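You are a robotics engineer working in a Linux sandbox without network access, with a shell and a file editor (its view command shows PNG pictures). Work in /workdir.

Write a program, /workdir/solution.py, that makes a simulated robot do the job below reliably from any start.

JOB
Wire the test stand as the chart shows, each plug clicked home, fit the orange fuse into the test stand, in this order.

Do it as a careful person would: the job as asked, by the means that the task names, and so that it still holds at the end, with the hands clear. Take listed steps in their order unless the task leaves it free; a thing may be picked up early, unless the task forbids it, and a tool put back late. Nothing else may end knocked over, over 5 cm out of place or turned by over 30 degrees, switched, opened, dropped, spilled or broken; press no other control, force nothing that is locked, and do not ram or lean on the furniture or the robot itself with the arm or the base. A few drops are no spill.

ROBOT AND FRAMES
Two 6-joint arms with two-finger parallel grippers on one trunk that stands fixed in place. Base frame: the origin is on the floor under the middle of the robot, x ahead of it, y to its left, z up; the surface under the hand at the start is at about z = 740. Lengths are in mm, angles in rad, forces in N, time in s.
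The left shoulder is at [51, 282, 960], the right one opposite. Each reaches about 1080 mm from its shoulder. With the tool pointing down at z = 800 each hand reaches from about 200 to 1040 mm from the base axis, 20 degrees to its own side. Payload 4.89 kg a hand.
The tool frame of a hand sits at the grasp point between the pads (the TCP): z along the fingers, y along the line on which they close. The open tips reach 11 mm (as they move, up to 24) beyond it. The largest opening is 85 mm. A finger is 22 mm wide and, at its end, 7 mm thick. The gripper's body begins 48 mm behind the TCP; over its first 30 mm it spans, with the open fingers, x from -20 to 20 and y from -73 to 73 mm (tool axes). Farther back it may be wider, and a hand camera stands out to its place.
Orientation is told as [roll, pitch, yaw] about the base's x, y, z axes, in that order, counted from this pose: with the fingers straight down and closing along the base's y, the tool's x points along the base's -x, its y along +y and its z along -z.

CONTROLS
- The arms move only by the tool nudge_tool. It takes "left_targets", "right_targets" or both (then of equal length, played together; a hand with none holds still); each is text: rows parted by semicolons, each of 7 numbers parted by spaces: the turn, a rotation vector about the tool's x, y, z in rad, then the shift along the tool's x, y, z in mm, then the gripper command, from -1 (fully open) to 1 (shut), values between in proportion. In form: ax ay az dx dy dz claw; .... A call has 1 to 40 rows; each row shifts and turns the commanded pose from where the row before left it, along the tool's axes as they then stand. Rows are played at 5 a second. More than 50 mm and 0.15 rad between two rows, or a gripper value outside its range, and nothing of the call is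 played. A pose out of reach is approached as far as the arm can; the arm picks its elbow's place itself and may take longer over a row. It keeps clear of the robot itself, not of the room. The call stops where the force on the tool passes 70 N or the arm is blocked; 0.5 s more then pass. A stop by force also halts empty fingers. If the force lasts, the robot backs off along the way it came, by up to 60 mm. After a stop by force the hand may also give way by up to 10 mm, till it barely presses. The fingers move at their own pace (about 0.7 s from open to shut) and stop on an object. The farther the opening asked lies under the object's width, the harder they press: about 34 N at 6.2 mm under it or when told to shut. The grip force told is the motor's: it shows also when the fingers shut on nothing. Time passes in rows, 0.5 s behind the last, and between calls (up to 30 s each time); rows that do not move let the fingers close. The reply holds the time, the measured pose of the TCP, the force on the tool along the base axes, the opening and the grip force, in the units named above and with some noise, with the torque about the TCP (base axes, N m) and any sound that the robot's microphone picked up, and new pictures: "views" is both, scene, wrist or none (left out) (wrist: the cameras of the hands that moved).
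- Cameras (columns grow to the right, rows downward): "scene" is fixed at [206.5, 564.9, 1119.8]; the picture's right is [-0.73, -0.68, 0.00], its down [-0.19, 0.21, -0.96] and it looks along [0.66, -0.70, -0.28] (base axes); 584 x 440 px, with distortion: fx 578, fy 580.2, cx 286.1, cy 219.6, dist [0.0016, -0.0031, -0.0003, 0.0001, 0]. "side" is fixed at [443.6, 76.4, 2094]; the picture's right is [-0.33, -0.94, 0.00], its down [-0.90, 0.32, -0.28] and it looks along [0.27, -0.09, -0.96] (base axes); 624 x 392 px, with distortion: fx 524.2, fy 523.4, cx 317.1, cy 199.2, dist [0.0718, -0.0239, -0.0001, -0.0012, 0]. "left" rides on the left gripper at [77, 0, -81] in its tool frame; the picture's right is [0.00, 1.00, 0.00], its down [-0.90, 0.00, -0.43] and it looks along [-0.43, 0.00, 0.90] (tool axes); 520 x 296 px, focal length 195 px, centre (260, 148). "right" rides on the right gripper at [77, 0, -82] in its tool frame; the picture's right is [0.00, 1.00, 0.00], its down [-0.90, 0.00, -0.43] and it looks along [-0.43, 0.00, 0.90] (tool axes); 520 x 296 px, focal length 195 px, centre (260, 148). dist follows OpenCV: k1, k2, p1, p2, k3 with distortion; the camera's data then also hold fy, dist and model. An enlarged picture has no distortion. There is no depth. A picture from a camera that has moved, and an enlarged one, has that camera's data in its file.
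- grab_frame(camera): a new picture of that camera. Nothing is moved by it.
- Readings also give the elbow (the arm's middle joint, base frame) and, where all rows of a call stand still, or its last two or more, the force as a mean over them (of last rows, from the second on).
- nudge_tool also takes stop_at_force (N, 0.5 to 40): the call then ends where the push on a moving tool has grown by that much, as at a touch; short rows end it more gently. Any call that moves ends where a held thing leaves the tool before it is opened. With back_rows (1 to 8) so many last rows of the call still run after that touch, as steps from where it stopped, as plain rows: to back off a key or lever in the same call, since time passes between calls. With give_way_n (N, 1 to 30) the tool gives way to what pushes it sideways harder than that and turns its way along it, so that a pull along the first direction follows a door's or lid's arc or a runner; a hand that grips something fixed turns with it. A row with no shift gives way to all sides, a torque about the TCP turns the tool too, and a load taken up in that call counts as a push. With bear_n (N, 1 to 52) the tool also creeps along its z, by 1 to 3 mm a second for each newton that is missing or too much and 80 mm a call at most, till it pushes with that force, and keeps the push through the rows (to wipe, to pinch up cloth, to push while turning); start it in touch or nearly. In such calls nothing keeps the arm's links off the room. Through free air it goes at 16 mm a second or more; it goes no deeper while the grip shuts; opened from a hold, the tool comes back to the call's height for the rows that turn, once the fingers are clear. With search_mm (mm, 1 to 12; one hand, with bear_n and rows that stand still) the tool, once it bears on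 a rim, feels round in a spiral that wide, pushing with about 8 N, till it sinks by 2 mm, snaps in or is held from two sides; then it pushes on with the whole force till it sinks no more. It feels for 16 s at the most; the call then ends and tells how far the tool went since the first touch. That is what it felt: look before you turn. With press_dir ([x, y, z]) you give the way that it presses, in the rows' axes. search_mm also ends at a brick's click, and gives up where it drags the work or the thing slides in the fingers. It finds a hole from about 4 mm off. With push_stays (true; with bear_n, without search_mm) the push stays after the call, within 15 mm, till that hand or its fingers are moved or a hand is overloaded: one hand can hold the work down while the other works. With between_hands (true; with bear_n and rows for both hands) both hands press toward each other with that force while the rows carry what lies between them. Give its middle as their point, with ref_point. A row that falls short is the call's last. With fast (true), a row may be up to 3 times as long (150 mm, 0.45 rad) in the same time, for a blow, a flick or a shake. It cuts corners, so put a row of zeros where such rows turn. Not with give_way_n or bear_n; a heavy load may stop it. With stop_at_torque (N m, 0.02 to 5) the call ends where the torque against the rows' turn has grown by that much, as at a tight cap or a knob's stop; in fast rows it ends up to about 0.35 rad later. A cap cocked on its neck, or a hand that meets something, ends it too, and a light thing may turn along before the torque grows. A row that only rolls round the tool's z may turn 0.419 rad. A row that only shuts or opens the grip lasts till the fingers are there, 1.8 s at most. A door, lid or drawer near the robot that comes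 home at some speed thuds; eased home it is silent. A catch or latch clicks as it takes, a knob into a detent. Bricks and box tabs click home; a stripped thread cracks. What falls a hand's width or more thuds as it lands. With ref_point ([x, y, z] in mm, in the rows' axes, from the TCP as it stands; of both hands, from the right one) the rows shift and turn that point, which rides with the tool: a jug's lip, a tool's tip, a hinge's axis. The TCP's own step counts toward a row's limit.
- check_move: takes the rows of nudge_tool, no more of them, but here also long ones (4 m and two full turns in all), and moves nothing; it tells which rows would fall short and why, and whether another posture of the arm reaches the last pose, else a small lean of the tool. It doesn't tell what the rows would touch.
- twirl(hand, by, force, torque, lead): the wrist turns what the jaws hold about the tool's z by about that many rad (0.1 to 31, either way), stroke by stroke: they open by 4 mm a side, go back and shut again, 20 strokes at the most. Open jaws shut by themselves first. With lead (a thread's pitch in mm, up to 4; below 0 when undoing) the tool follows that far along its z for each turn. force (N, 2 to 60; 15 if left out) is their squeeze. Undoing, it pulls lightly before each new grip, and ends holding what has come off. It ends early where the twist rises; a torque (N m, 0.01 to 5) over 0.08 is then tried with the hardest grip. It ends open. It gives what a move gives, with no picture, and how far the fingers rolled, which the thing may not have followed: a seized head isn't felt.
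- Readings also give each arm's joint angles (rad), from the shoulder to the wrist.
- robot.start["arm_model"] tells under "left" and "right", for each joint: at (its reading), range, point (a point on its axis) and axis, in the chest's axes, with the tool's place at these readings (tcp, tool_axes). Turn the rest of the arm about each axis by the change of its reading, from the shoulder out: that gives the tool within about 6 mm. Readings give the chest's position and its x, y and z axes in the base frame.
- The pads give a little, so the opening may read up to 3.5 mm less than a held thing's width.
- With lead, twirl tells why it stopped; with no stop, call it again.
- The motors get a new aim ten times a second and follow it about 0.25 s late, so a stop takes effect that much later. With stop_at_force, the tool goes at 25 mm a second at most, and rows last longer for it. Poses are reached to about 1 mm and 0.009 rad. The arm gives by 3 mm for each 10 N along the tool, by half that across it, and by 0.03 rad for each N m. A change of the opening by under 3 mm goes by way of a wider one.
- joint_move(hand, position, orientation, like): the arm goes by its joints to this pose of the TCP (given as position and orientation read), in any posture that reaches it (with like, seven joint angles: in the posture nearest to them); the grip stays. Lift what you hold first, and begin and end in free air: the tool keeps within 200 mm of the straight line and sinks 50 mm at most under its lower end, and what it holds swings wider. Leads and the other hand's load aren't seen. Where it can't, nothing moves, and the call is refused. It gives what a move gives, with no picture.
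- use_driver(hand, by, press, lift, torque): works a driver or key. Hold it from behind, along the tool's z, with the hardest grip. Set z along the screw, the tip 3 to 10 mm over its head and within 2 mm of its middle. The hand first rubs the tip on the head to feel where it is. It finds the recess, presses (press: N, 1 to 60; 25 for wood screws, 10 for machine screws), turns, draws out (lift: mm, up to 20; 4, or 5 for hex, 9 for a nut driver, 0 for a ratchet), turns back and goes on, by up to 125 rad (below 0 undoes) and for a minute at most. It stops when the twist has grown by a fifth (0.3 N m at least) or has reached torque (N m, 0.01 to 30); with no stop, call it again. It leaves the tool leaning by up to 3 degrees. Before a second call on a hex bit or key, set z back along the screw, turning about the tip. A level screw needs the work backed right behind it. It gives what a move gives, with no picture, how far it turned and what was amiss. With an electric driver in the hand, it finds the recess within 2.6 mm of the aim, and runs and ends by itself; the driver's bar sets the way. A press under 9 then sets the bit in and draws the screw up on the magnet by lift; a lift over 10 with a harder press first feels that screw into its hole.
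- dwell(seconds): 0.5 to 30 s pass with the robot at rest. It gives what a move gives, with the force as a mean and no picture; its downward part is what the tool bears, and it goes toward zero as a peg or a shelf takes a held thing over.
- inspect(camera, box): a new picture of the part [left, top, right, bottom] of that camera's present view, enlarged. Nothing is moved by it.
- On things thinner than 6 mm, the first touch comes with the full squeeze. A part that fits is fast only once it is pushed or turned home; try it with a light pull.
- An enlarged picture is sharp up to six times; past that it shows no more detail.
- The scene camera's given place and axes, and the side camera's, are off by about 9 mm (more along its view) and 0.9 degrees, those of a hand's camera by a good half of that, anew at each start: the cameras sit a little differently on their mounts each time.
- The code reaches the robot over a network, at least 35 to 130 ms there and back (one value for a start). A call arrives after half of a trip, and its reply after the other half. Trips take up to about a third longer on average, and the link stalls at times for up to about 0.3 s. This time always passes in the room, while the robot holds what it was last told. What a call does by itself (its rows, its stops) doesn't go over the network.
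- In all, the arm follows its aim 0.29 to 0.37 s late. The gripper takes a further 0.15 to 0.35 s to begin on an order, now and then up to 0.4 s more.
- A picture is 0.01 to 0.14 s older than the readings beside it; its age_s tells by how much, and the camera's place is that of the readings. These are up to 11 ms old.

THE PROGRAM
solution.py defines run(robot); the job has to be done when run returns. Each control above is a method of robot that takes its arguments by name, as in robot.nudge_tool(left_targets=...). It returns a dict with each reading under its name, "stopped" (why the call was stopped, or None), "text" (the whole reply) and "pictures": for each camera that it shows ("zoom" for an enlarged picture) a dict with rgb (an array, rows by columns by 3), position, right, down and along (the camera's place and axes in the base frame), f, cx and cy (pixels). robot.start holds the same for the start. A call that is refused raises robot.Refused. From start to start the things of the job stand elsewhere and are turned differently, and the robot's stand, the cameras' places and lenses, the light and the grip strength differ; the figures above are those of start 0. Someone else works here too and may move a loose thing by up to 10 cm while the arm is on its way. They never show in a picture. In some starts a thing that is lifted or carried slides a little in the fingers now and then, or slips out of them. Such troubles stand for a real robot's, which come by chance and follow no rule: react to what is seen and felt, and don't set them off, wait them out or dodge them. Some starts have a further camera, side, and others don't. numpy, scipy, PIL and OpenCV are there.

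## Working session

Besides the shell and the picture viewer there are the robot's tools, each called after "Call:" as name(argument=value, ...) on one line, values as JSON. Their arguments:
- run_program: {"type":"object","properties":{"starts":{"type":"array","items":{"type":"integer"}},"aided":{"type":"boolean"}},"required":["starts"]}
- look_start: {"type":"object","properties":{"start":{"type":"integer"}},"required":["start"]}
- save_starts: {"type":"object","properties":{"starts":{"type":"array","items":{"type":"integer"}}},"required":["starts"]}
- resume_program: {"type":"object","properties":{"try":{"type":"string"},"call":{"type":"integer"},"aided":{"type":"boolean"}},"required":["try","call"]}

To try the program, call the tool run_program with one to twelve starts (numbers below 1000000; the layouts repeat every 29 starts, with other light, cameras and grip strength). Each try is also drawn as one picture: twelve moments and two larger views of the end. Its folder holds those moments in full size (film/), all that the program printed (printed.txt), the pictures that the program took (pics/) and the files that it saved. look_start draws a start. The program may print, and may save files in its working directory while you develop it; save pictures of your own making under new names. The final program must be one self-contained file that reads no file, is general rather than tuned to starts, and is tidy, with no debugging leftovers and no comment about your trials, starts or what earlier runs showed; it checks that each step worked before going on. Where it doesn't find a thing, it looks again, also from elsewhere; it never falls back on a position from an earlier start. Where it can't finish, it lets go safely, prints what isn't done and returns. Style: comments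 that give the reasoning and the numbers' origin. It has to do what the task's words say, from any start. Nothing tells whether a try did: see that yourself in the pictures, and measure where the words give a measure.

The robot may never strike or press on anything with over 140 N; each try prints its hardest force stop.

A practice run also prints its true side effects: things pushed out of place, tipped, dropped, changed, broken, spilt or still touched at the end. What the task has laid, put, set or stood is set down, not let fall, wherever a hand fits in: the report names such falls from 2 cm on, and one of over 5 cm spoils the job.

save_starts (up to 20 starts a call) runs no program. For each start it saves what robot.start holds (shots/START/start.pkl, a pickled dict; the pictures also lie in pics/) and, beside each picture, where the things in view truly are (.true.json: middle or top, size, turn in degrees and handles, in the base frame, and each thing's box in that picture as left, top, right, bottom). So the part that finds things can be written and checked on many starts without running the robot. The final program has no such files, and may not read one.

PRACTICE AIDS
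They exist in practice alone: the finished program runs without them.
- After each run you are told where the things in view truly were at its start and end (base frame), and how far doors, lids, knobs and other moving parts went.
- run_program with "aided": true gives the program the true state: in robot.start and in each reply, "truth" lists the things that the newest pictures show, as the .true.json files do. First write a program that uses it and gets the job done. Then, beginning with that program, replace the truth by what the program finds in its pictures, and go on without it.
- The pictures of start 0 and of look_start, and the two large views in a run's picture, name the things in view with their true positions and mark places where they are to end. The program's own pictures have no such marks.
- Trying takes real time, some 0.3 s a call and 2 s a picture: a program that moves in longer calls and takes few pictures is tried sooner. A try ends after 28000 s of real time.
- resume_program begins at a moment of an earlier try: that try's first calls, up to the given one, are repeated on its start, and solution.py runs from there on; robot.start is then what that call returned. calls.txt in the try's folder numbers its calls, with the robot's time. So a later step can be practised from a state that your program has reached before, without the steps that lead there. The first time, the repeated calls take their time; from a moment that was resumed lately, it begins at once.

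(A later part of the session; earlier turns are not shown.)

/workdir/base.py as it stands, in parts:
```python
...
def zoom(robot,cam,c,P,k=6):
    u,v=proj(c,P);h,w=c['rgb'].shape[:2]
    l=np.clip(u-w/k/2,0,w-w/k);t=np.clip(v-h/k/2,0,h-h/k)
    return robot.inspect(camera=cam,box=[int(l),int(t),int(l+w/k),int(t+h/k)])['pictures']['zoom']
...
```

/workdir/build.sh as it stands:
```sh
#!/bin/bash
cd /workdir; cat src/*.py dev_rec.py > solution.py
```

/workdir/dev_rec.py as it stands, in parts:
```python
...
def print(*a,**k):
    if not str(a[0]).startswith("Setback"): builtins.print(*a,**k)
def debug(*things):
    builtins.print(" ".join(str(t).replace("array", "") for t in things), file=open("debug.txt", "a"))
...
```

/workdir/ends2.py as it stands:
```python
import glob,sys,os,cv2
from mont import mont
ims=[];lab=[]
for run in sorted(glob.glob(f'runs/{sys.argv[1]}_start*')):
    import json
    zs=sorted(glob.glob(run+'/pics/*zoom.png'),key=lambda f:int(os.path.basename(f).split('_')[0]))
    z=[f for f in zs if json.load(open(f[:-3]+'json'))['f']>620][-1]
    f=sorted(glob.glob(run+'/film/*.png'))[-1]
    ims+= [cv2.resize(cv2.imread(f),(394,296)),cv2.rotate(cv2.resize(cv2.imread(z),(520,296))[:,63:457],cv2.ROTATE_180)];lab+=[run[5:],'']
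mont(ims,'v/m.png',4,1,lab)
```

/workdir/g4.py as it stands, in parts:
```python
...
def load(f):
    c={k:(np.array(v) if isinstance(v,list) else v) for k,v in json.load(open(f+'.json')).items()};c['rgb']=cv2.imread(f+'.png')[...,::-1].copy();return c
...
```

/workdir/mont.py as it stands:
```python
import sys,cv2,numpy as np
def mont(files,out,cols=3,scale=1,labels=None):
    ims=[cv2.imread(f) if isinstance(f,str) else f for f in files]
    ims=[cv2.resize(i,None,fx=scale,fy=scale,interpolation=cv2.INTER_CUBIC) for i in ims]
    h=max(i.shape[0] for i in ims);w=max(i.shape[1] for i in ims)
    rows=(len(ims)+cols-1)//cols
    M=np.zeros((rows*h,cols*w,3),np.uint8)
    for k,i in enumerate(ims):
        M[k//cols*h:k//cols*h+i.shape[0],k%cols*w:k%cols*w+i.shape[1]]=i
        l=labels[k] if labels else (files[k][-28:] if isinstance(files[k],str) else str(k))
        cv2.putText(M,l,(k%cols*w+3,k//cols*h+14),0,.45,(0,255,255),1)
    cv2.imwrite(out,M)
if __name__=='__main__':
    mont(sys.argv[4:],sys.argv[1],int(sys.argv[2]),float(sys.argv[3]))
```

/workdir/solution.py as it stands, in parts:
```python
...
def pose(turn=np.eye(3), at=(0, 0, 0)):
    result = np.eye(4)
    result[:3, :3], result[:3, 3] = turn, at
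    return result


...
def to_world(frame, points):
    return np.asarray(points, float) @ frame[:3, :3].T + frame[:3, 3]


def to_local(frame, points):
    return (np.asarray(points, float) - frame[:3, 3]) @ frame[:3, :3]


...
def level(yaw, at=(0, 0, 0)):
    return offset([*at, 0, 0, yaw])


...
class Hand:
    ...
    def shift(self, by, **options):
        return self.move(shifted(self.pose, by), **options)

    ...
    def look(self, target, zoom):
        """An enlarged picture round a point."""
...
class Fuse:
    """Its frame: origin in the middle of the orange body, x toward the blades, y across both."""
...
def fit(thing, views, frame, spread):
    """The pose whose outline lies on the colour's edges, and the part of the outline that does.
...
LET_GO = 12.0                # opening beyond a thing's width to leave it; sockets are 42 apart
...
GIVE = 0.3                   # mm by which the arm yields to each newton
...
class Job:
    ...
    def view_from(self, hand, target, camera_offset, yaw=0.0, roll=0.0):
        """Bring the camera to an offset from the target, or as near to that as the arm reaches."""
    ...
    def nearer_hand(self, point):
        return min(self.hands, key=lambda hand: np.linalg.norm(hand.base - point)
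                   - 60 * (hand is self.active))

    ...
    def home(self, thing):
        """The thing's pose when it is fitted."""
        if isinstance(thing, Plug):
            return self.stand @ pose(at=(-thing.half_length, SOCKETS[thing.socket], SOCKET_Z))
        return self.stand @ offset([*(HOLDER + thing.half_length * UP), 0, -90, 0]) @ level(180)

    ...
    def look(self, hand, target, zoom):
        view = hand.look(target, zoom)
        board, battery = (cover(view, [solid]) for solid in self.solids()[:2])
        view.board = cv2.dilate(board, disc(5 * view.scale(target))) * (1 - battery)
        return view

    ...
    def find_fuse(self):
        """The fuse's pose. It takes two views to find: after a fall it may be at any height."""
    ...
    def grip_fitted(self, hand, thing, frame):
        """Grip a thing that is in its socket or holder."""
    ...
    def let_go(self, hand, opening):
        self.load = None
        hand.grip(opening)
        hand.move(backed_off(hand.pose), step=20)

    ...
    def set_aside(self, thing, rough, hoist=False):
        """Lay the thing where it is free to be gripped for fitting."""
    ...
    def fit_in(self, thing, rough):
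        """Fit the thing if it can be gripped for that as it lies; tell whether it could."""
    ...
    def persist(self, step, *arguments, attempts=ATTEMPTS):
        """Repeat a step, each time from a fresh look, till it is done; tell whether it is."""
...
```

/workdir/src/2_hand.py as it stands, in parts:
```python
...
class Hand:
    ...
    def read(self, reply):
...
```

View /workdir/v/m.png

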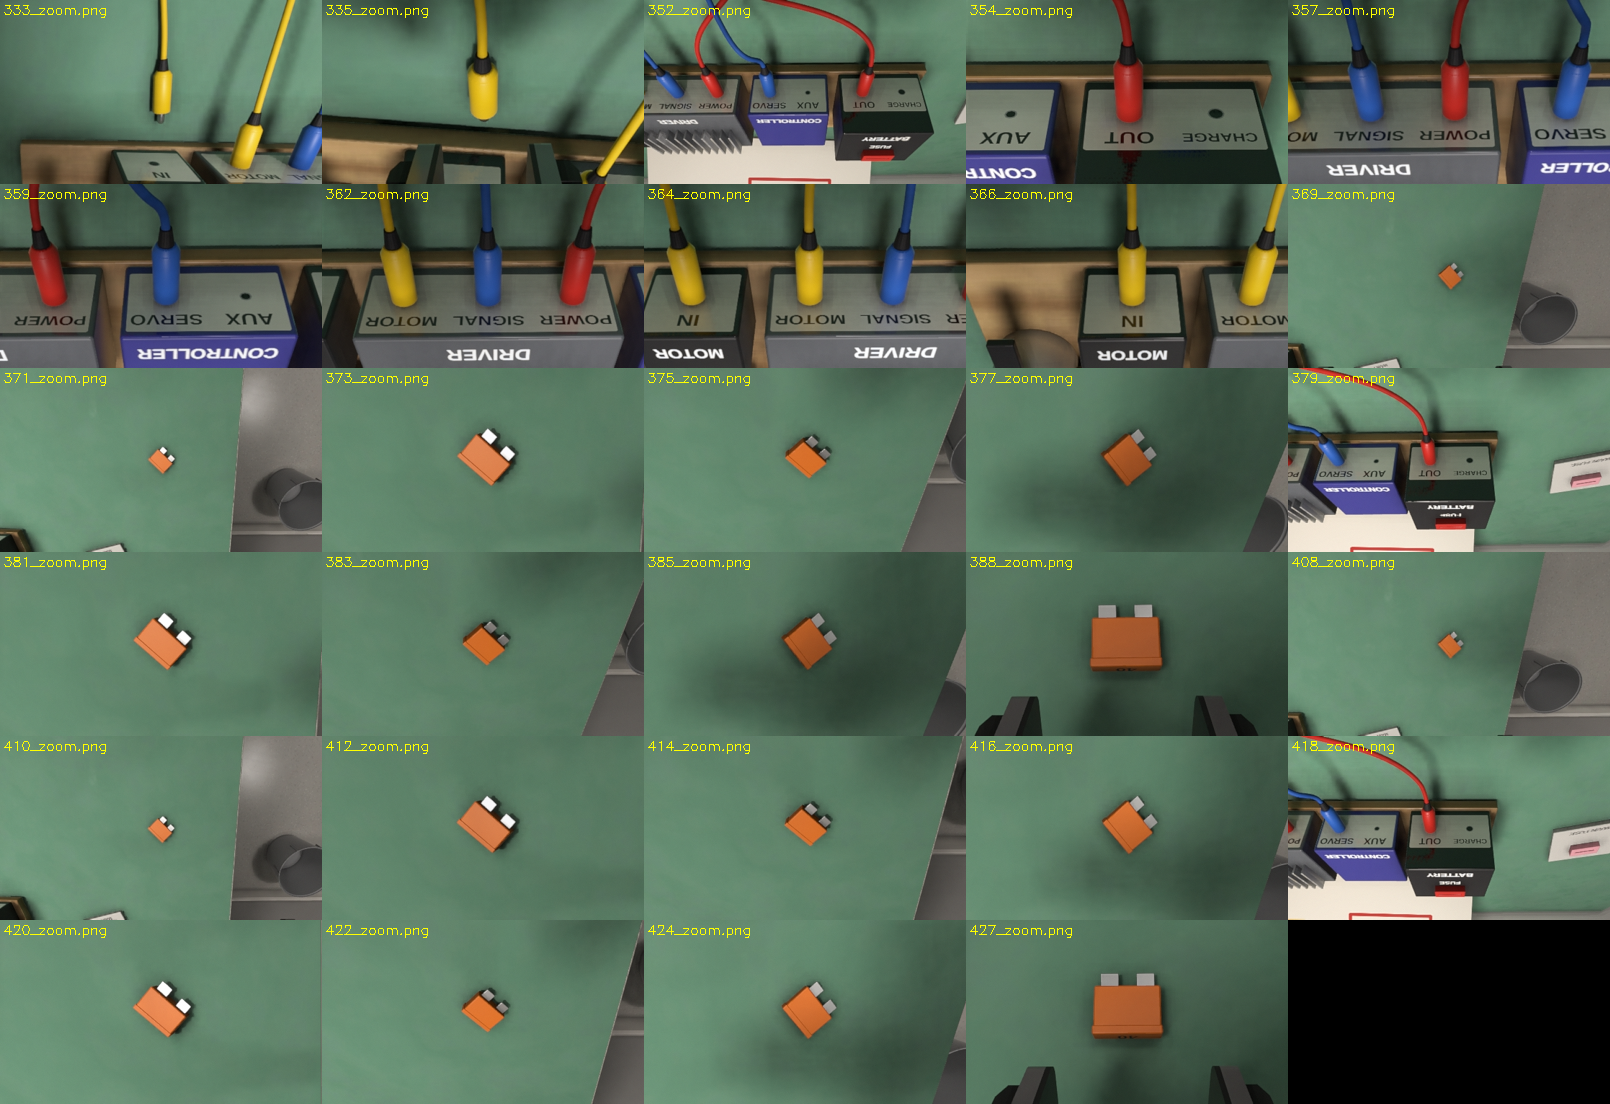

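Call:
run_program(starts=[211,212,213,214,215,216,217,218,219,220,221,222])

```text
start 211: the program ran to its end; ended at 709 s after 347 calls; force stops 0; side effects: none; picture: runs/039_start211/film.png
truly, at the start (base frame, mm): red patch lead middle [828.0, -196.0, 743.0]; red patch plug middle [801.0, -90.0, 746.0], turned 179.0 degrees; red patch plug middle [841.0, -88.0, 746.0], turned 8.0 degrees; blue patch lead middle [811.0, 92.0, 743.0]; blue patch plug middle [792.0, 201.0, 746.0], turned 0.0 degrees; blue patch plug middle [832.0, 201.0, 746.0], turned 179.0 degrees; yellow patch lead middle [788.0, -454.0, 743.0]; yellow patch plug middle [785.0, -346.0, 746.0], turned 149.0 degrees; yellow patch plug middle [824.0, -352.0, 746.0], turned 163.0 degrees; test stand middle [942.0, -141.0, 790.0], turned -92.0 degrees
truly, at the end (base frame, mm): red patch lead middle [770.0, -52.0, 762.0]; red patch plug middle [873.0, 21.0, 782.0], turned -25.0 degrees; red patch plug middle [868.0, -133.0, 782.0], turned 86.0 degrees; blue patch lead middle [765.0, -124.0, 769.0]; blue patch plug middle [869.0, -175.0, 782.0], turned -121.0 degrees; blue patch plug middle [872.0, -77.0, 782.0], turned 89.0 degrees; yellow patch lead middle [760.0, -242.0, 762.0]; yellow patch plug middle [865.0, -217.0, 781.0], turned -38.0 degrees; yellow patch plug middle [863.0, -277.0, 782.0], turned 89.0 degrees; test stand middle [942.0, -141.0, 790.0], turned -92.0 degrees
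Setback: the fingers did not close on the orange fuse alone.
Setback: the orange fuse has moved.

start 212: the program ran to its end; ended at 792 s after 375 calls; force stops 0; side effects: none; picture: runs/039_start212/film.png
truly, at the start (base frame, mm): red patch lead middle [779.0, -125.0, 743.0]; red patch plug middle [717.0, -36.0, 746.0], turned 25.0 degrees; red patch plug middle [754.0, -20.0, 746.0], turned -156.0 degrees; blue patch lead middle [819.0, 186.0, 744.0]; blue patch plug middle [746.0, 270.0, 746.0], turned 32.0 degrees; blue patch plug middle [780.0, 290.0, 747.0], turned -132.0 degrees; yellow patch lead middle [757.0, -417.0, 743.0]; yellow patch plug middle [748.0, -308.0, 746.0], turned 151.0 degrees; yellow patch plug middle [788.0, -313.0, 746.0], turned 166.0 degrees; test stand middle [907.0, -93.0, 790.0], turned -92.0 degrees; orange fuse middle [709.0, 289.0, 745.0], turned 80.0 degrees
truly, at the end (base frame, mm): red patch lead middle [733.0, -2.0, 762.0]; red patch plug middle [836.0, 70.0, 782.0], turned -47.0 degrees; red patch plug middle [831.0, -84.0, 782.0], turned 86.0 degrees; blue patch lead middle [741.0, -49.0, 762.0]; blue patch plug middle [832.0, -126.0, 782.0], turned 89.0 degrees; blue patch plug middle [835.0, -28.0, 782.0], turned 89.0 degrees; yellow patch lead middle [723.0, -191.0, 761.0]; yellow patch plug middle [828.0, -168.0, 781.0], turned -13.0 degrees; yellow patch plug middle [827.0, -228.0, 782.0], turned 77.0 degrees; test stand middle [905.0, -92.0, 790.0], turned -92.0 degrees
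Setback: the blue lead caught on something.

start 213: the program ran to its end; ended at 747 s after 331 calls; force stops 0; side effects: none; picture: runs/039_start213/film.png
truly, at the start (base frame, mm): red patch lead middle [781.0, -51.0, 743.0]; red patch plug middle [734.0, 46.0, 746.0], turned -169.0 degrees; red patch plug middle [772.0, 57.0, 746.0], turned 20.0 degrees; blue patch lead middle [784.0, 237.0, 743.0]; blue patch plug middle [734.0, 336.0, 746.0], turned 17.0 degrees; blue patch plug middle [773.0, 347.0, 746.0], turned -165.0 degrees; yellow patch lead middle [793.0, -340.0, 743.0]; yellow patch plug middle [747.0, -241.0, 746.0], turned 178.0 degrees; yellow patch plug middle [786.0, -232.0, 746.0], turned -175.0 degrees; test stand middle [907.0, -77.0, 790.0], turned -86.0 degrees; orange fuse middle [765.0, 177.0, 747.0], turned -116.0 degrees
truly, at the end (base frame, mm): red patch lead middle [728.0, 3.0, 765.0]; red patch plug middle [833.0, -76.0, 782.0], turned 92.0 degrees; red patch plug middle [821.0, 77.0, 782.0], turned -86.0 degrees; blue patch lead middle [727.0, -78.0, 776.0]; blue patch plug middle [838.0, -118.0, 782.0], turned 95.0 degrees; blue patch plug middle [831.0, -20.0, 782.0], turned 96.0 degrees; yellow patch lead middle [737.0, -195.0, 763.0]; yellow patch plug middle [839.0, -160.0, 782.0], turned -71.0 degrees; yellow patch plug middle [844.0, -220.0, 782.0], turned 96.0 degrees; test stand middle [907.0, -77.0, 790.0], turned -86.0 degrees

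start 214: the program ran to its end; ended at 657 s after 312 calls; force stops 0; side effects: none; picture: runs/039_start214/film.png
truly, at the start (base frame, mm): red patch lead middle [755.0, -61.0, 743.0]; red patch plug middle [713.0, 39.0, 746.0], turned 26.0 degrees; red patch plug middle [753.0, 47.0, 746.0], turned 180.0 degrees; blue patch lead middle [802.0, 75.0, 743.0]; blue patch plug middle [721.0, 150.0, 746.0], turned -148.0 degrees; blue patch plug middle [753.0, 175.0, 746.0], turned -143.0 degrees; yellow patch lead middle [817.0, -397.0, 743.0]; yellow patch plug middle [762.0, -303.0, 746.0], turned 178.0 degrees; yellow patch plug middle [800.0, -290.0, 746.0], turned -168.0 degrees; test stand middle [916.0, -86.0, 790.0], turned -92.0 degrees; orange fuse middle [763.0, 388.0, 745.0], turned -113.0 degrees; fuse board middle [913.0, 266.0, 748.0], turned -62.0 degrees
truly, at the end (base frame, mm): red patch lead middle [746.0, -8.0, 768.0]; red patch plug middle [847.0, 76.0, 782.0], turned -92.0 degrees; red patch plug middle [842.0, -78.0, 782.0], turned -88.0 degrees; blue patch lead middle [737.0, -65.0, 777.0]; blue patch plug middle [843.0, -120.0, 782.0], turned 95.0 degrees; blue patch plug middle [846.0, -22.0, 782.0], turned 89.0 degrees; yellow patch lead middle [733.0, -185.0, 762.0]; yellow patch plug middle [838.0, -162.0, 782.0], turned 0.0 degrees; yellow patch plug middle [837.0, -222.0, 782.0], turned 86.0 degrees; test stand middle [916.0, -86.0, 790.0], turned -92.0 degrees

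start 215: the program ran to its end; ended at 701 s after 334 calls; force stops 0; side effects: none; picture: runs/039_start215/film.png
truly, at the start (base frame, mm): red patch lead middle [808.0, -123.0, 743.0]; red patch plug middle [721.0, -27.0, 746.0], turned -151.0 degrees; red patch plug middle [868.0, -15.0, 746.0], turned -10.0 degrees; blue patch lead middle [813.0, 72.0, 744.0]; blue patch plug middle [777.0, 178.0, 746.0], turned -173.0 degrees; blue patch plug middle [817.0, 184.0, 746.0], turned -173.0 degrees; yellow patch lead middle [790.0, -370.0, 743.0]; yellow patch plug middle [808.0, -263.0, 746.0], turned 138.0 degrees; yellow patch plug middle [845.0, -277.0, 746.0], turned 152.0 degrees; test stand middle [948.0, -105.0, 790.0], turned -87.0 degrees; orange fuse middle [893.0, 194.0, 745.0], turned -177.0 degrees
truly, at the end (base frame, mm): red patch lead middle [770.0, -31.0, 760.0]; red patch plug middle [867.0, 52.0, 782.0], turned -85.0 degrees; red patch plug middle [874.0, -102.0, 782.0], turned 86.0 degrees; blue patch lead middle [769.0, -99.0, 769.0]; blue patch plug middle [878.0, -144.0, 782.0], turned 95.0 degrees; blue patch plug middle [873.0, -46.0, 782.0], turned 94.0 degrees; yellow patch lead middle [774.0, -218.0, 761.0]; yellow patch plug middle [877.0, -186.0, 782.0], turned -65.0 degrees; yellow patch plug middle [880.0, -246.0, 781.0], turned 83.0 degrees; test stand middle [948.0, -105.0, 790.0], turned -87.0 degrees

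start 216: the program ran to its end; ended at 767 s after 347 calls; force stops 0; side effects: none; picture: runs/039_start216/film.png
truly, at the start (base frame, mm): red patch lead middle [729.0, -229.0, 743.0]; red patch plug middle [740.0, -121.0, 746.0], turned 158.0 degrees; red patch plug middle [778.0, -132.0, 746.0], turned -11.0 degrees; blue patch lead middle [758.0, 141.0, 743.0]; blue patch plug middle [728.0, 247.0, 746.0], turned 11.0 degrees; blue patch plug middle [768.0, 251.0, 746.0], turned -177.0 degrees; yellow patch lead middle [704.0, -386.0, 743.0]; yellow patch plug middle [715.0, -278.0, 746.0], turned 146.0 degrees; yellow patch plug middle [754.0, -289.0, 746.0], turned 157.0 degrees; test stand middle [885.0, -106.0, 790.0], turned -89.0 degrees; orange fuse middle [676.0, 241.0, 745.0], turned 135.0 degrees; fuse board middle [899.0, 264.0, 748.0], turned -62.0 degrees
truly, at the end (base frame, mm): red patch lead middle [709.0, -28.0, 762.0]; red patch plug middle [808.0, 53.0, 782.0], turned -84.0 degrees; red patch plug middle [811.0, -101.0, 782.0], turned 90.0 degrees; blue patch lead middle [707.0, -97.0, 769.0]; blue patch plug middle [814.0, -143.0, 782.0], turned 93.0 degrees; blue patch plug middle [812.0, -45.0, 782.0], turned 92.0 degrees; yellow patch lead middle [710.0, -211.0, 760.0]; yellow patch plug middle [813.0, -185.0, 782.0], turned -42.0 degrees; yellow patch plug middle [814.0, -245.0, 782.0], turned 80.0 degrees; test stand middle [885.0, -106.0, 790.0], turned -89.0 degrees

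start 217: the program ran to its end; ended at 650 s after 309 calls; force stops 0; side effects: none; picture: runs/039_start217/film.png
truly, at the start (base frame, mm): red patch lead middle [717.0, -145.0, 743.0]; red patch plug middle [727.0, -36.0, 746.0], turned 160.0 degrees; red patch plug middle [766.0, -47.0, 746.0], turned -11.0 degrees; blue patch lead middle [779.0, 210.0, 743.0]; blue patch plug middle [774.0, 321.0, 746.0], turned -2.0 degrees; blue patch plug middle [813.0, 316.0, 746.0], turned 170.0 degrees; yellow patch lead middle [757.0, -364.0, 743.0]; yellow patch plug middle [729.0, -259.0, 746.0], turned 166.0 degrees; yellow patch plug middle [769.0, -256.0, 746.0], turned 176.0 degrees; test stand middle [908.0, -96.0, 790.0], turned -93.0 degrees; orange fuse middle [632.0, 290.0, 745.0], turned -73.0 degrees
truly, at the end (base frame, mm): red patch lead middle [738.0, -1.0, 762.0]; red patch plug middle [843.0, 68.0, 782.0], turned -48.0 degrees; red patch plug middle [834.0, -86.0, 782.0], turned 75.0 degrees; blue patch lead middle [731.0, -74.0, 767.0]; blue patch plug middle [834.0, -128.0, 782.0], turned -102.0 degrees; blue patch plug middle [839.0, -30.0, 782.0], turned 88.0 degrees; yellow patch lead middle [723.0, -190.0, 762.0]; yellow patch plug middle [829.0, -170.0, 781.0], turned -47.0 degrees; yellow patch plug middle [825.0, -229.0, 782.0], turned 86.0 degrees; test stand middle [908.0, -96.0, 790.0], turned -93.0 degrees

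start 218: the program ran to its end; ended at 621 s after 302 calls; force stops 0; side effects: none; picture: runs/039_start218/film.png
truly, at the start (base frame, mm): red patch lead middle [800.0, -145.0, 743.0]; red patch plug middle [766.0, -41.0, 746.0], turned -177.0 degrees; red patch plug middle [806.0, -36.0, 746.0], turned 12.0 degrees; blue patch lead middle [730.0, 218.0, 743.0]; blue patch plug middle [723.0, 329.0, 746.0], turned -1.0 degrees; blue patch plug middle [763.0, 324.0, 746.0], turned 171.0 degrees; yellow patch lead middle [840.0, -373.0, 743.0]; yellow patch plug middle [765.0, -294.0, 746.0], turned -170.0 degrees; yellow patch plug middle [799.0, -272.0, 746.0], turned -155.0 degrees; test stand middle [913.0, -59.0, 790.0], turned -91.0 degrees; orange fuse middle [817.0, 307.0, 745.0], turned -17.0 degrees; fuse board middle [902.0, 260.0, 748.0], turned -88.0 degrees
truly, at the end (base frame, mm): red patch lead middle [739.0, 29.0, 763.0]; red patch plug middle [841.0, 102.0, 782.0], turned 113.0 degrees; red patch plug middle [838.0, -51.0, 782.0], turned 86.0 degrees; blue patch lead middle [735.0, -43.0, 768.0]; blue patch plug middle [840.0, -94.0, 782.0], turned 104.0 degrees; blue patch plug middle [842.0, 4.0, 782.0], turned 90.0 degrees; yellow patch lead middle [732.0, -161.0, 763.0]; yellow patch plug middle [837.0, -136.0, 782.0], turned -104.0 degrees; yellow patch plug middle [836.0, -196.0, 782.0], turned 87.0 degrees; test stand middle [913.0, -59.0, 790.0], turned -91.0 degrees

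start 219: the program ran to its end; ended at 703 s after 333 calls; force stops 0; side effects: none; picture: runs/039_start219/film.png
truly, at the start (base frame, mm): red patch lead middle [737.0, -130.0, 743.0]; red patch plug middle [723.0, -22.0, 746.0], turned 172.0 degrees; red patch plug middle [763.0, -24.0, 746.0], turned 1.0 degrees; blue patch lead middle [831.0, 178.0, 743.0]; blue patch plug middle [745.0, 248.0, 746.0], turned -141.0 degrees; blue patch plug middle [776.0, 273.0, 746.0], turned -146.0 degrees; yellow patch lead middle [765.0, -441.0, 743.0]; yellow patch plug middle [739.0, -335.0, 746.0], turned 161.0 degrees; yellow patch plug middle [779.0, -333.0, 746.0], turned 175.0 degrees; test stand middle [889.0, -97.0, 790.0], turned -92.0 degrees; orange fuse middle [717.0, 309.0, 745.0], turned 84.0 degrees; fuse board middle [906.0, 262.0, 748.0], turned -94.0 degrees
truly, at the end (base frame, mm): red patch lead middle [714.0, -9.0, 761.0]; red patch plug middle [816.0, 67.0, 782.0], turned -73.0 degrees; red patch plug middle [813.0, -87.0, 782.0], turned 86.0 degrees; blue patch lead middle [709.0, -85.0, 768.0]; blue patch plug middle [816.0, -31.0, 782.0], turned -91.0 degrees; blue patch plug middle [814.0, -129.0, 782.0], turned -91.0 degrees; yellow patch lead middle [706.0, -195.0, 763.0]; yellow patch plug middle [811.0, -171.0, 782.0], turned -89.0 degrees; yellow patch plug middle [809.0, -231.0, 782.0], turned 87.0 degrees; test stand middle [887.0, -94.0, 790.0], turned -91.0 degrees

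start 220: the program ran to its end; ended at 649 s after 309 calls; force stops 0; side effects: none; picture: runs/039_start220/film.png
truly, at the start (base frame, mm): red patch lead middle [755.0, -213.0, 744.0]; red patch plug middle [715.0, -111.0, 746.0], turned -170.0 degrees; red patch plug middle [754.0, -103.0, 746.0], turned -169.0 degrees; blue patch lead middle [743.0, 133.0, 743.0]; blue patch plug middle [727.0, 243.0, 746.0], turned 4.0 degrees; blue patch plug middle [767.0, 241.0, 746.0], turned 176.0 degrees; yellow patch lead middle [734.0, -393.0, 743.0]; yellow patch plug middle [733.0, -284.0, 746.0], turned -14.0 degrees; yellow patch plug middle [803.0, -300.0, 746.0], turned 154.0 degrees; test stand middle [890.0, -121.0, 790.0], turned -89.0 degrees; orange fuse middle [723.0, 299.0, 745.0], turned 128.0 degrees
truly, at the end (base frame, mm): red patch lead middle [713.0, -41.0, 763.0]; red patch plug middle [812.0, 38.0, 782.0], turned -31.0 degrees; red patch plug middle [815.0, -116.0, 782.0], turned 87.0 degrees; blue patch lead middle [711.0, -111.0, 769.0]; blue patch plug middle [818.0, -158.0, 782.0], turned -131.0 degrees; blue patch plug middle [817.0, -60.0, 782.0], turned 91.0 degrees; yellow patch lead middle [712.0, -228.0, 762.0]; yellow patch plug middle [816.0, -200.0, 782.0], turned -79.0 degrees; yellow patch plug middle [816.0, -260.0, 782.0], turned 66.0 degrees; test stand middle [890.0, -121.0, 790.0], turned -89.0 degrees

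start 221: the program ran to its end; ended at 857 s after 386 calls; force stops 0; side effects: none; picture: runs/039_start221/film.png
truly, at the start (base frame, mm): red patch lead middle [723.0, -132.0, 743.0]; red patch plug middle [755.0, -27.0, 746.0], turned -25.0 degrees; red patch plug middle [770.0, -41.0, 746.0], turned 165.0 degrees; blue patch lead middle [803.0, 28.0, 745.0]; blue patch plug middle [753.0, 128.0, 746.0], turned -164.0 degrees; blue patch plug middle [791.0, 138.0, 746.0], turned -164.0 degrees; yellow patch lead middle [711.0, -421.0, 743.0]; yellow patch plug middle [741.0, -316.0, 746.0], turned 131.0 degrees; yellow patch plug middle [777.0, -334.0, 746.0], turned 146.0 degrees; test stand middle [910.0, -173.0, 790.0], turned -91.0 degrees; orange fuse middle [702.0, 144.0, 745.0], turned -153.0 degrees
truly, at the end (base frame, mm): red patch lead middle [738.0, -87.0, 761.0]; red patch plug middle [840.0, -12.0, 782.0], turned -84.0 degrees; red patch plug middle [836.0, -165.0, 782.0], turned -95.0 degrees; blue patch lead middle [732.0, -153.0, 769.0]; blue patch plug middle [837.0, -207.0, 782.0], turned 90.0 degrees; blue patch plug middle [840.0, -109.0, 782.0], turned 90.0 degrees; yellow patch lead middle [729.0, -274.0, 762.0]; yellow patch plug middle [833.0, -249.0, 782.0], turned 34.0 degrees; yellow patch plug middle [832.0, -309.0, 782.0], turned 88.0 degrees; test stand middle [910.0, -173.0, 790.0], turned -91.0 degrees
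Setback: the fingers met something beside the red plug.

start 222: the program ran to its end; ended at 744 s after 344 calls; force stops 0; side effects: none; picture: runs/039_start222/film.png
truly, at the start (base frame, mm): red patch lead middle [829.0, -101.0, 743.0]; red patch plug middle [772.0, -9.0, 746.0], turned -160.0 degrees; red patch plug middle [808.0, 7.0, 746.0], turned -155.0 degrees; blue patch lead middle [710.0, 104.0, 743.0]; blue patch plug middle [709.0, 215.0, 746.0], turned -4.0 degrees; blue patch plug middle [748.0, 208.0, 746.0], turned 168.0 degrees; yellow patch lead middle [776.0, -390.0, 743.0]; yellow patch plug middle [776.0, -281.0, 746.0], turned 147.0 degrees; yellow patch plug middle [816.0, -289.0, 746.0], turned 161.0 degrees; test stand middle [913.0, -131.0, 790.0], turned -88.0 degrees; orange fuse middle [717.0, -13.0, 745.0], turned 81.0 degrees; fuse board middle [919.0, 230.0, 748.0], turned -86.0 degrees
truly, at the end (base frame, mm): red patch lead middle [748.0, -52.0, 766.0]; red patch plug middle [839.0, -127.0, 782.0], turned 91.0 degrees; red patch plug middle [832.0, 26.0, 782.0], turned 91.0 degrees; blue patch lead middle [734.0, -126.0, 770.0]; blue patch plug middle [843.0, -169.0, 782.0], turned -91.0 degrees; blue patch plug middle [839.0, -72.0, 782.0], turned 93.0 degrees; yellow patch lead middle [740.0, -243.0, 763.0]; yellow patch plug middle [842.0, -212.0, 782.0], turned -143.0 degrees; yellow patch plug middle [845.0, -271.0, 782.0], turned 92.0 degrees; test stand middle [913.0, -130.0, 790.0], turned -87.0 degrees
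```

```bash
cd /workdir; python3 fb.py 039; python3 ends2.py 039
```

```text
(no output)
```

View /workdir/v/m.png

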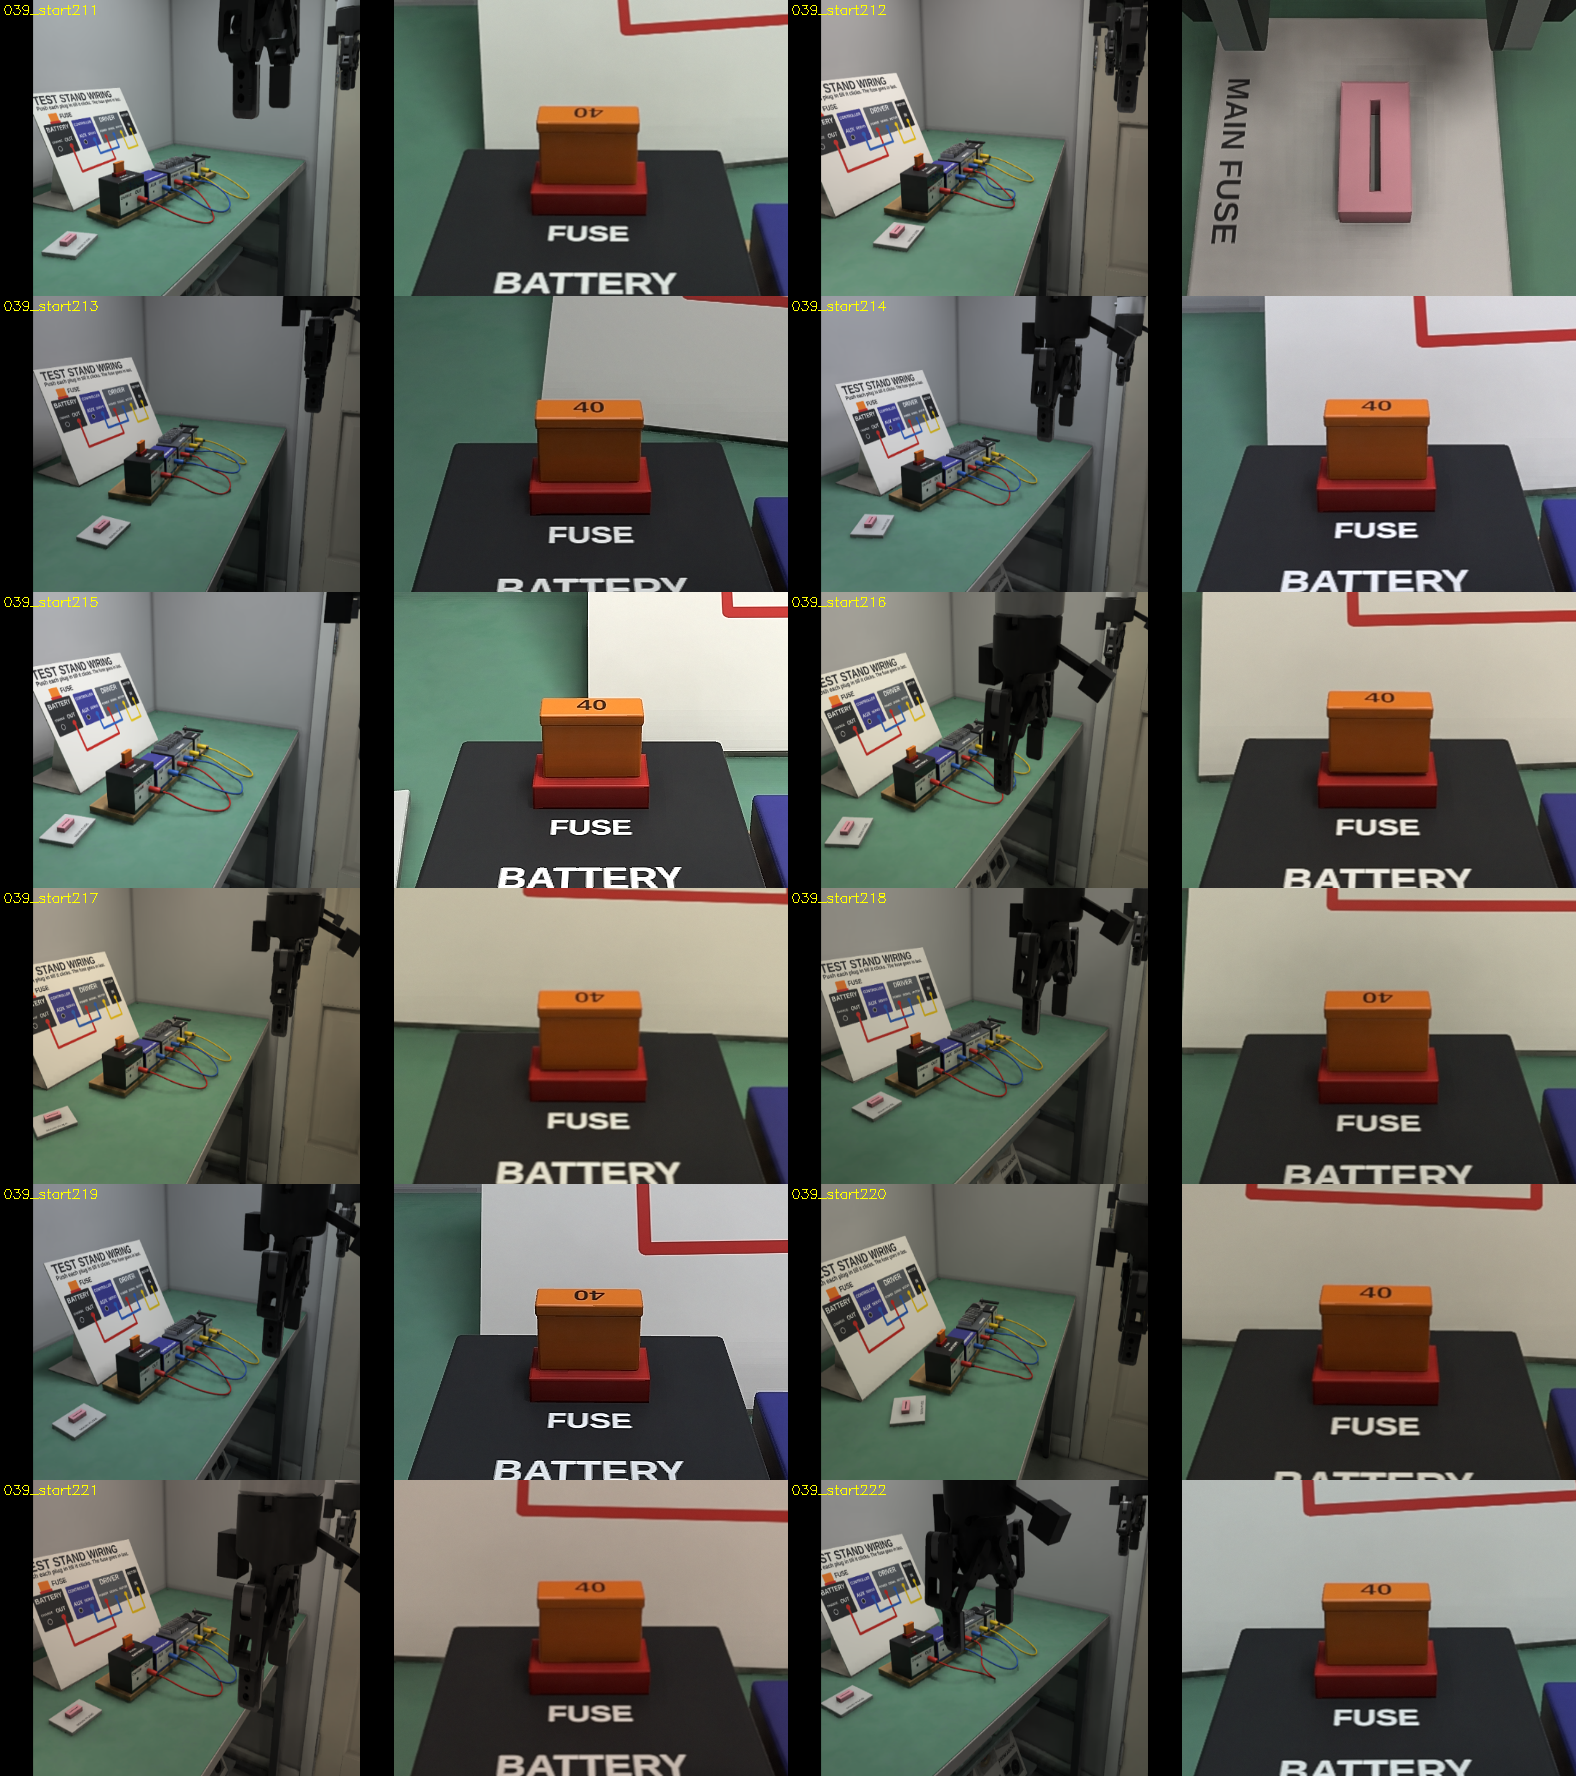

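```bash
cd /workdir && python3 - <<'E'
import glob,os,cv2,json
from mont import mont
ims=[];lab=[]
for s,k in ((212,-2),(216,-1),(214,-1),(215,-1)):
    run=f'runs/039_start{s}'
    zs=sorted(glob.glob(run+'/pics/*zoom.png'),key=lambda f:int(os.path.basename(f).split('_')[0]))
    z=[f for f in zs if json.load(open(f[:-3]+'json'))['f']>620][k]
    im=cv2.rotate(cv2.imread(z),cv2.ROTATE_180)[85:235,170:350]
    ims.append(cv2.resize(im,None,fx=4,fy=4,interpolation=cv2.INTER_CUBIC));lab.append(z[5:])
mont(ims,'v/m.png',2,1,lab)
E
tail -32 runs/039_start216/calls.txt
```

```text
316 709.3 s nudge_tool
317 709.4 s inspect
318 712.1 s nudge_tool
319 712.3 s inspect
320 716.4 s nudge_tool
321 716.5 s inspect
322 720.9 s nudge_tool
323 721.0 s inspect
324 723.8 s nudge_tool
325 723.9 s inspect
326 726.7 s nudge_tool
327 726.8 s inspect
328 730.9 s nudge_tool
329 731.0 s inspect
330 733.8 s nudge_tool
331 735.8 s nudge_tool
332 737.4 s nudge_tool
333 742.6 s nudge_tool
334 743.6 s nudge_tool
335 745.3 s nudge_tool
336 746.7 s nudge_tool
337 749.7 s nudge_tool
338 750.6 s nudge_tool
339 752.4 s nudge_tool
340 753.8 s nudge_tool
341 757.1 s nudge_tool
342 757.3 s inspect
343 760.7 s nudge_tool
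344 760.8 s inspect
345 763.2 s nudge_tool
346 763.4 s inspect
347 767.2 s nudge_tool
```

View /workdir/v/m.png

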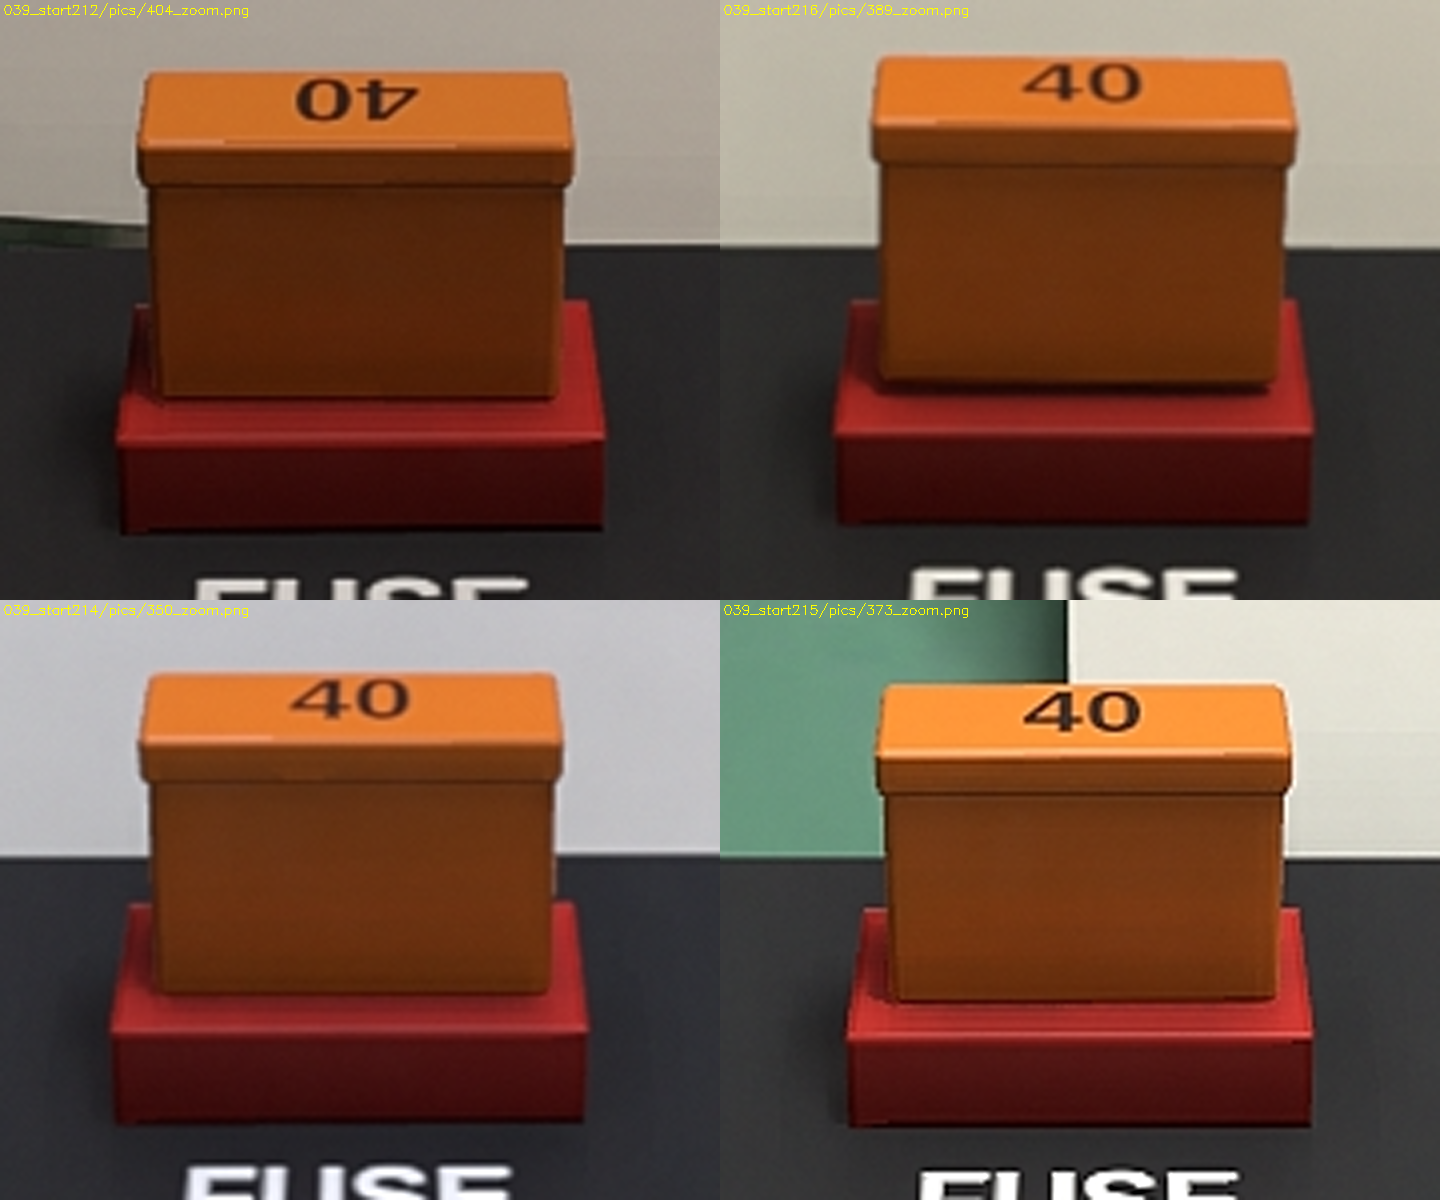

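```bash
cd /workdir && python3 - <<'E'
import glob,re
for f in sorted(glob.glob('runs/0[2-3]*/debug.txt')):
    L=open(f).read().splitlines()
    for i,l in enumerate(L):
        if l.startswith('gap orange'):
            p=[];j=i-1
            while j>0 and L[j].startswith(('pushed','searched')): p.insert(0,L[j]);j-=1
            g=re.findall(r'-?\d+\.?\d*',l)
            def s(x):
                v=re.findall(r'-?\d+\.?\d*',x);return f"{x[0]} {float(v[0]):.1f} {float(v[3]):.0f}N {'SNAP' if 'True' in x else ''}"
            print(f[5:-10],g[0],'|',' | '.join(map(s,p)))
E
```

```text
021_start14 0.14 | p -2.5 -12N  | p 1.4 -18N SNAP
021_start18 -0.17 | p -4.9 0N  | p -1.6 -11N SNAP
021_start21 -0.27 | p -3.1 -10N  | p 1.4 -20N SNAP
021_start24 -0.26 | p -3.4 -12N  | p 0.3 -20N SNAP
021_start26 -0.68 | p -1.3 2N SNAP
021_start27 -0.6 | p -1.3 -10N SNAP
021_start28 -0.48 | p -4.3 -12N  | p 1.9 -18N SNAP
021_start54 -0.38 | p -4.2 -1N  | p -0.9 -12N SNAP
025_start41 -0.11 | p -2.7 -11N  | p 1.4 -19N SNAP
025_start47 -0.37 | p -3.1 -10N  | p 1.6 -18N SNAP
025_start51 0.18 | p -4.0 -12N  | p 1.6 -22N SNAP
025_start56 -0.22 | p -4.4 -12N  | p 1.0 -22N SNAP
026_start29 -0.47 | p -4.0 -10N  | p 0.2 -21N SNAP
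026_start32 -0.27 | p -3.3 -13N  | p 0.4 -21N SNAP
026_start33 -0.44 | p -3.5 -1N  | p -0.8 -11N SNAP
026_start34 -0.2 | p -3.0 -13N  | p 0.6 -22N SNAP
026_start36 0.14 | p -4.3 -13N  | p 1.0 -22N SNAP
026_start38 -0.13 | p -3.8 -12N  | p -0.4 -21N SNAP
026_start39 -0.11 | p -3.1 -11N  | p 1.1 -20N SNAP
026_start40 -0.23 | p -3.0 -10N  | p 1.1 -16N SNAP
026_start42 -0.11 | p -3.9 -11N  | p -0.1 -22N SNAP
026_start43 0.44 | p -3.9 -10N  | p 1.0 -19N SNAP
026_start59 -0.14 | p -3.0 -10N  | p 1.2 -18N SNAP
026_start64 -0.3 | p -3.6 -12N  | p 2.9 -17N SNAP
027_start46 -0.24 | p -3.8 -10N  | p 0.5 -18N SNAP
027_start53 -0.49 | p -3.7 -11N  | p -0.3 -19N SNAP
027_start55 -0.11 | p -3.5 -13N  | p -0.2 -22N SNAP
028_start68 -0.44 | p -3.1 -12N  | p 0.2 -22N SNAP
028_start70 -0.91 | p -1.4 1N SNAP
028_start73 -0.38 | p -1.4 -12N SNAP
028_start74 -0.26 | p -3.6 -11N  | p 0.6 -20N SNAP
028_start75 -0.32 | p -3.2 -11N  | p 1.0 -19N SNAP
028_start76 -0.48 | p -2.6 -10N  | p 1.5 -16N SNAP
028_start77 -0.14 | p -3.9 -11N  | p -0.2 -19N SNAP
028_start78 -0.68 | p -4.6 -13N  | p -0.3 -26N SNAP
028_start80 -0.16 | p -4.0 -12N  | p 2.6 -17N SNAP
028_start81 -1.04 | p -6.7 -2N  | s -1.6 -4N  | p -1.4 -13N  | p 0.3 -26N SNAP
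028_start83 -0.6 | p -3.4 -13N  | p 0.3 -20N SNAP
028_start85 -0.23 | p -3.5 -11N  | p 0.2 -21N SNAP
030_start104 -1.01 | p -4.3 -1N  | p -1.7 -12N SNAP
030_start110 -0.44 | p -3.5 -12N  | p 0.4 -20N SNAP
030_start113 -0.5 | p -3.1 -11N  | p 3.0 -16N SNAP
030_start114 -0.6 | p -6.8 -1N  | s 0.6 -7N  | p 1.9 -14N SNAP
030_start115 0.02 | p -3.2 -13N  | p 0.5 -23N SNAP
030_start116 -1.01 | p -7.1 -3N  | s -1.0 -8N  | p 0.3 -17N SNAP
030_start117 -0.48 | p -4.2 3N SNAP
030_start118 -0.38 | p -3.5 -11N  | p -0.1 -20N SNAP
030_start119 0.08 | p -2.7 -10N  | p 1.3 -17N SNAP
030_start120 -0.22 | p -4.0 -12N  | p -0.1 -22N SNAP
030_start121 -0.79 | p -4.0 -1N  | p -1.0 -13N SNAP
032_start100 -0.89 | p -3.7 -11N  | p 0.3 -22N SNAP
032_start101 -0.51 | p -1.4 -11N SNAP
032_start102 -0.15 | p -6.4 -2N  | s 0.1 -9N  | p 1.8 -13N SNAP
032_start104 -0.38 | p -3.7 -12N  | p 0.1 -22N SNAP
034_start154 0.03 | p -4.0 -12N  | p 1.7 -20N SNAP
034_start38 -0.16 | p -3.5 -11N  | p 0.9 -20N SNAP
034_start67 -0.27 | p -3.2 -9N  | p 1.7 -17N SNAP
034_start7 -0.17 | p -4.3 -13N  | p -0.8 -24N SNAP
034_start8 -0.63 | p -7.4 -2N  | s -2.8 -8N  | p -0.9 -17N SNAP
034_start9 -0.16 | p -3.0 -9N  | p 1.0 -17N SNAP
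```

```bash
cd /workdir && cat > seat.txt <<'E'

def _gap(self,tag):
    fuse=Fuse();home=self.home(fuse);hand=self.nearer_hand(home[:3,3])
    self.view_from(hand,home[:3,3],to_world(level(self.yaw),(-170,0,110)),self.yaw)
    frame,q=fit(fuse,[self.look(hand,home[:3,3],3.5)],home,(4,1,0.1,0.01,0.5,1))
    debug('GAP',tag,to_local(home,frame[:3,3]),round(q,2));return hand,frame
def _do(self):
    self.persist(self.get_bearings)
    for _ in range(4):
        if self.persist(lambda:self.fit_in(Fuse(),self.find_fuse()) or self.set_aside(Fuse(),self.find_fuse())): break
    hand,frame=_gap(self,'first')
    fuse=Fuse();inward=self.home(fuse)[:3,0]
    self.grip_fitted(hand,fuse,frame);hand.snapped=False
    z=hand.pose[2,3];hand.shift(-inward*3,step=1,rest=3);debug('GAP pull',hand.pose[2,3]-z,hand.force,hand.snapped)
    hand.shift(inward*GIVE*(hand.force@inward),rest=2)
    self.let_go(hand,fuse.width+LET_GO)
    hand,frame=_gap(self,'pulled')
    self.grip_fitted(hand,fuse,frame);hand.snapped=False
    z=hand.pose[2,3];hand.shift(inward*7,step=1.5,rest=3);debug('GAP push',hand.pose[2,3]-z,hand.force,hand.snapped)
    hand.shift(inward*GIVE*(hand.force@inward),rest=2)
    self.let_go(hand,fuse.width+LET_GO)
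    _gap(self,'pushed')
    self.board_place=None
Job.do=_do
E
./build.sh; cat seat.txt >> solution.py; python3 -m py_compile solution.py
```

```text
(no output)
```

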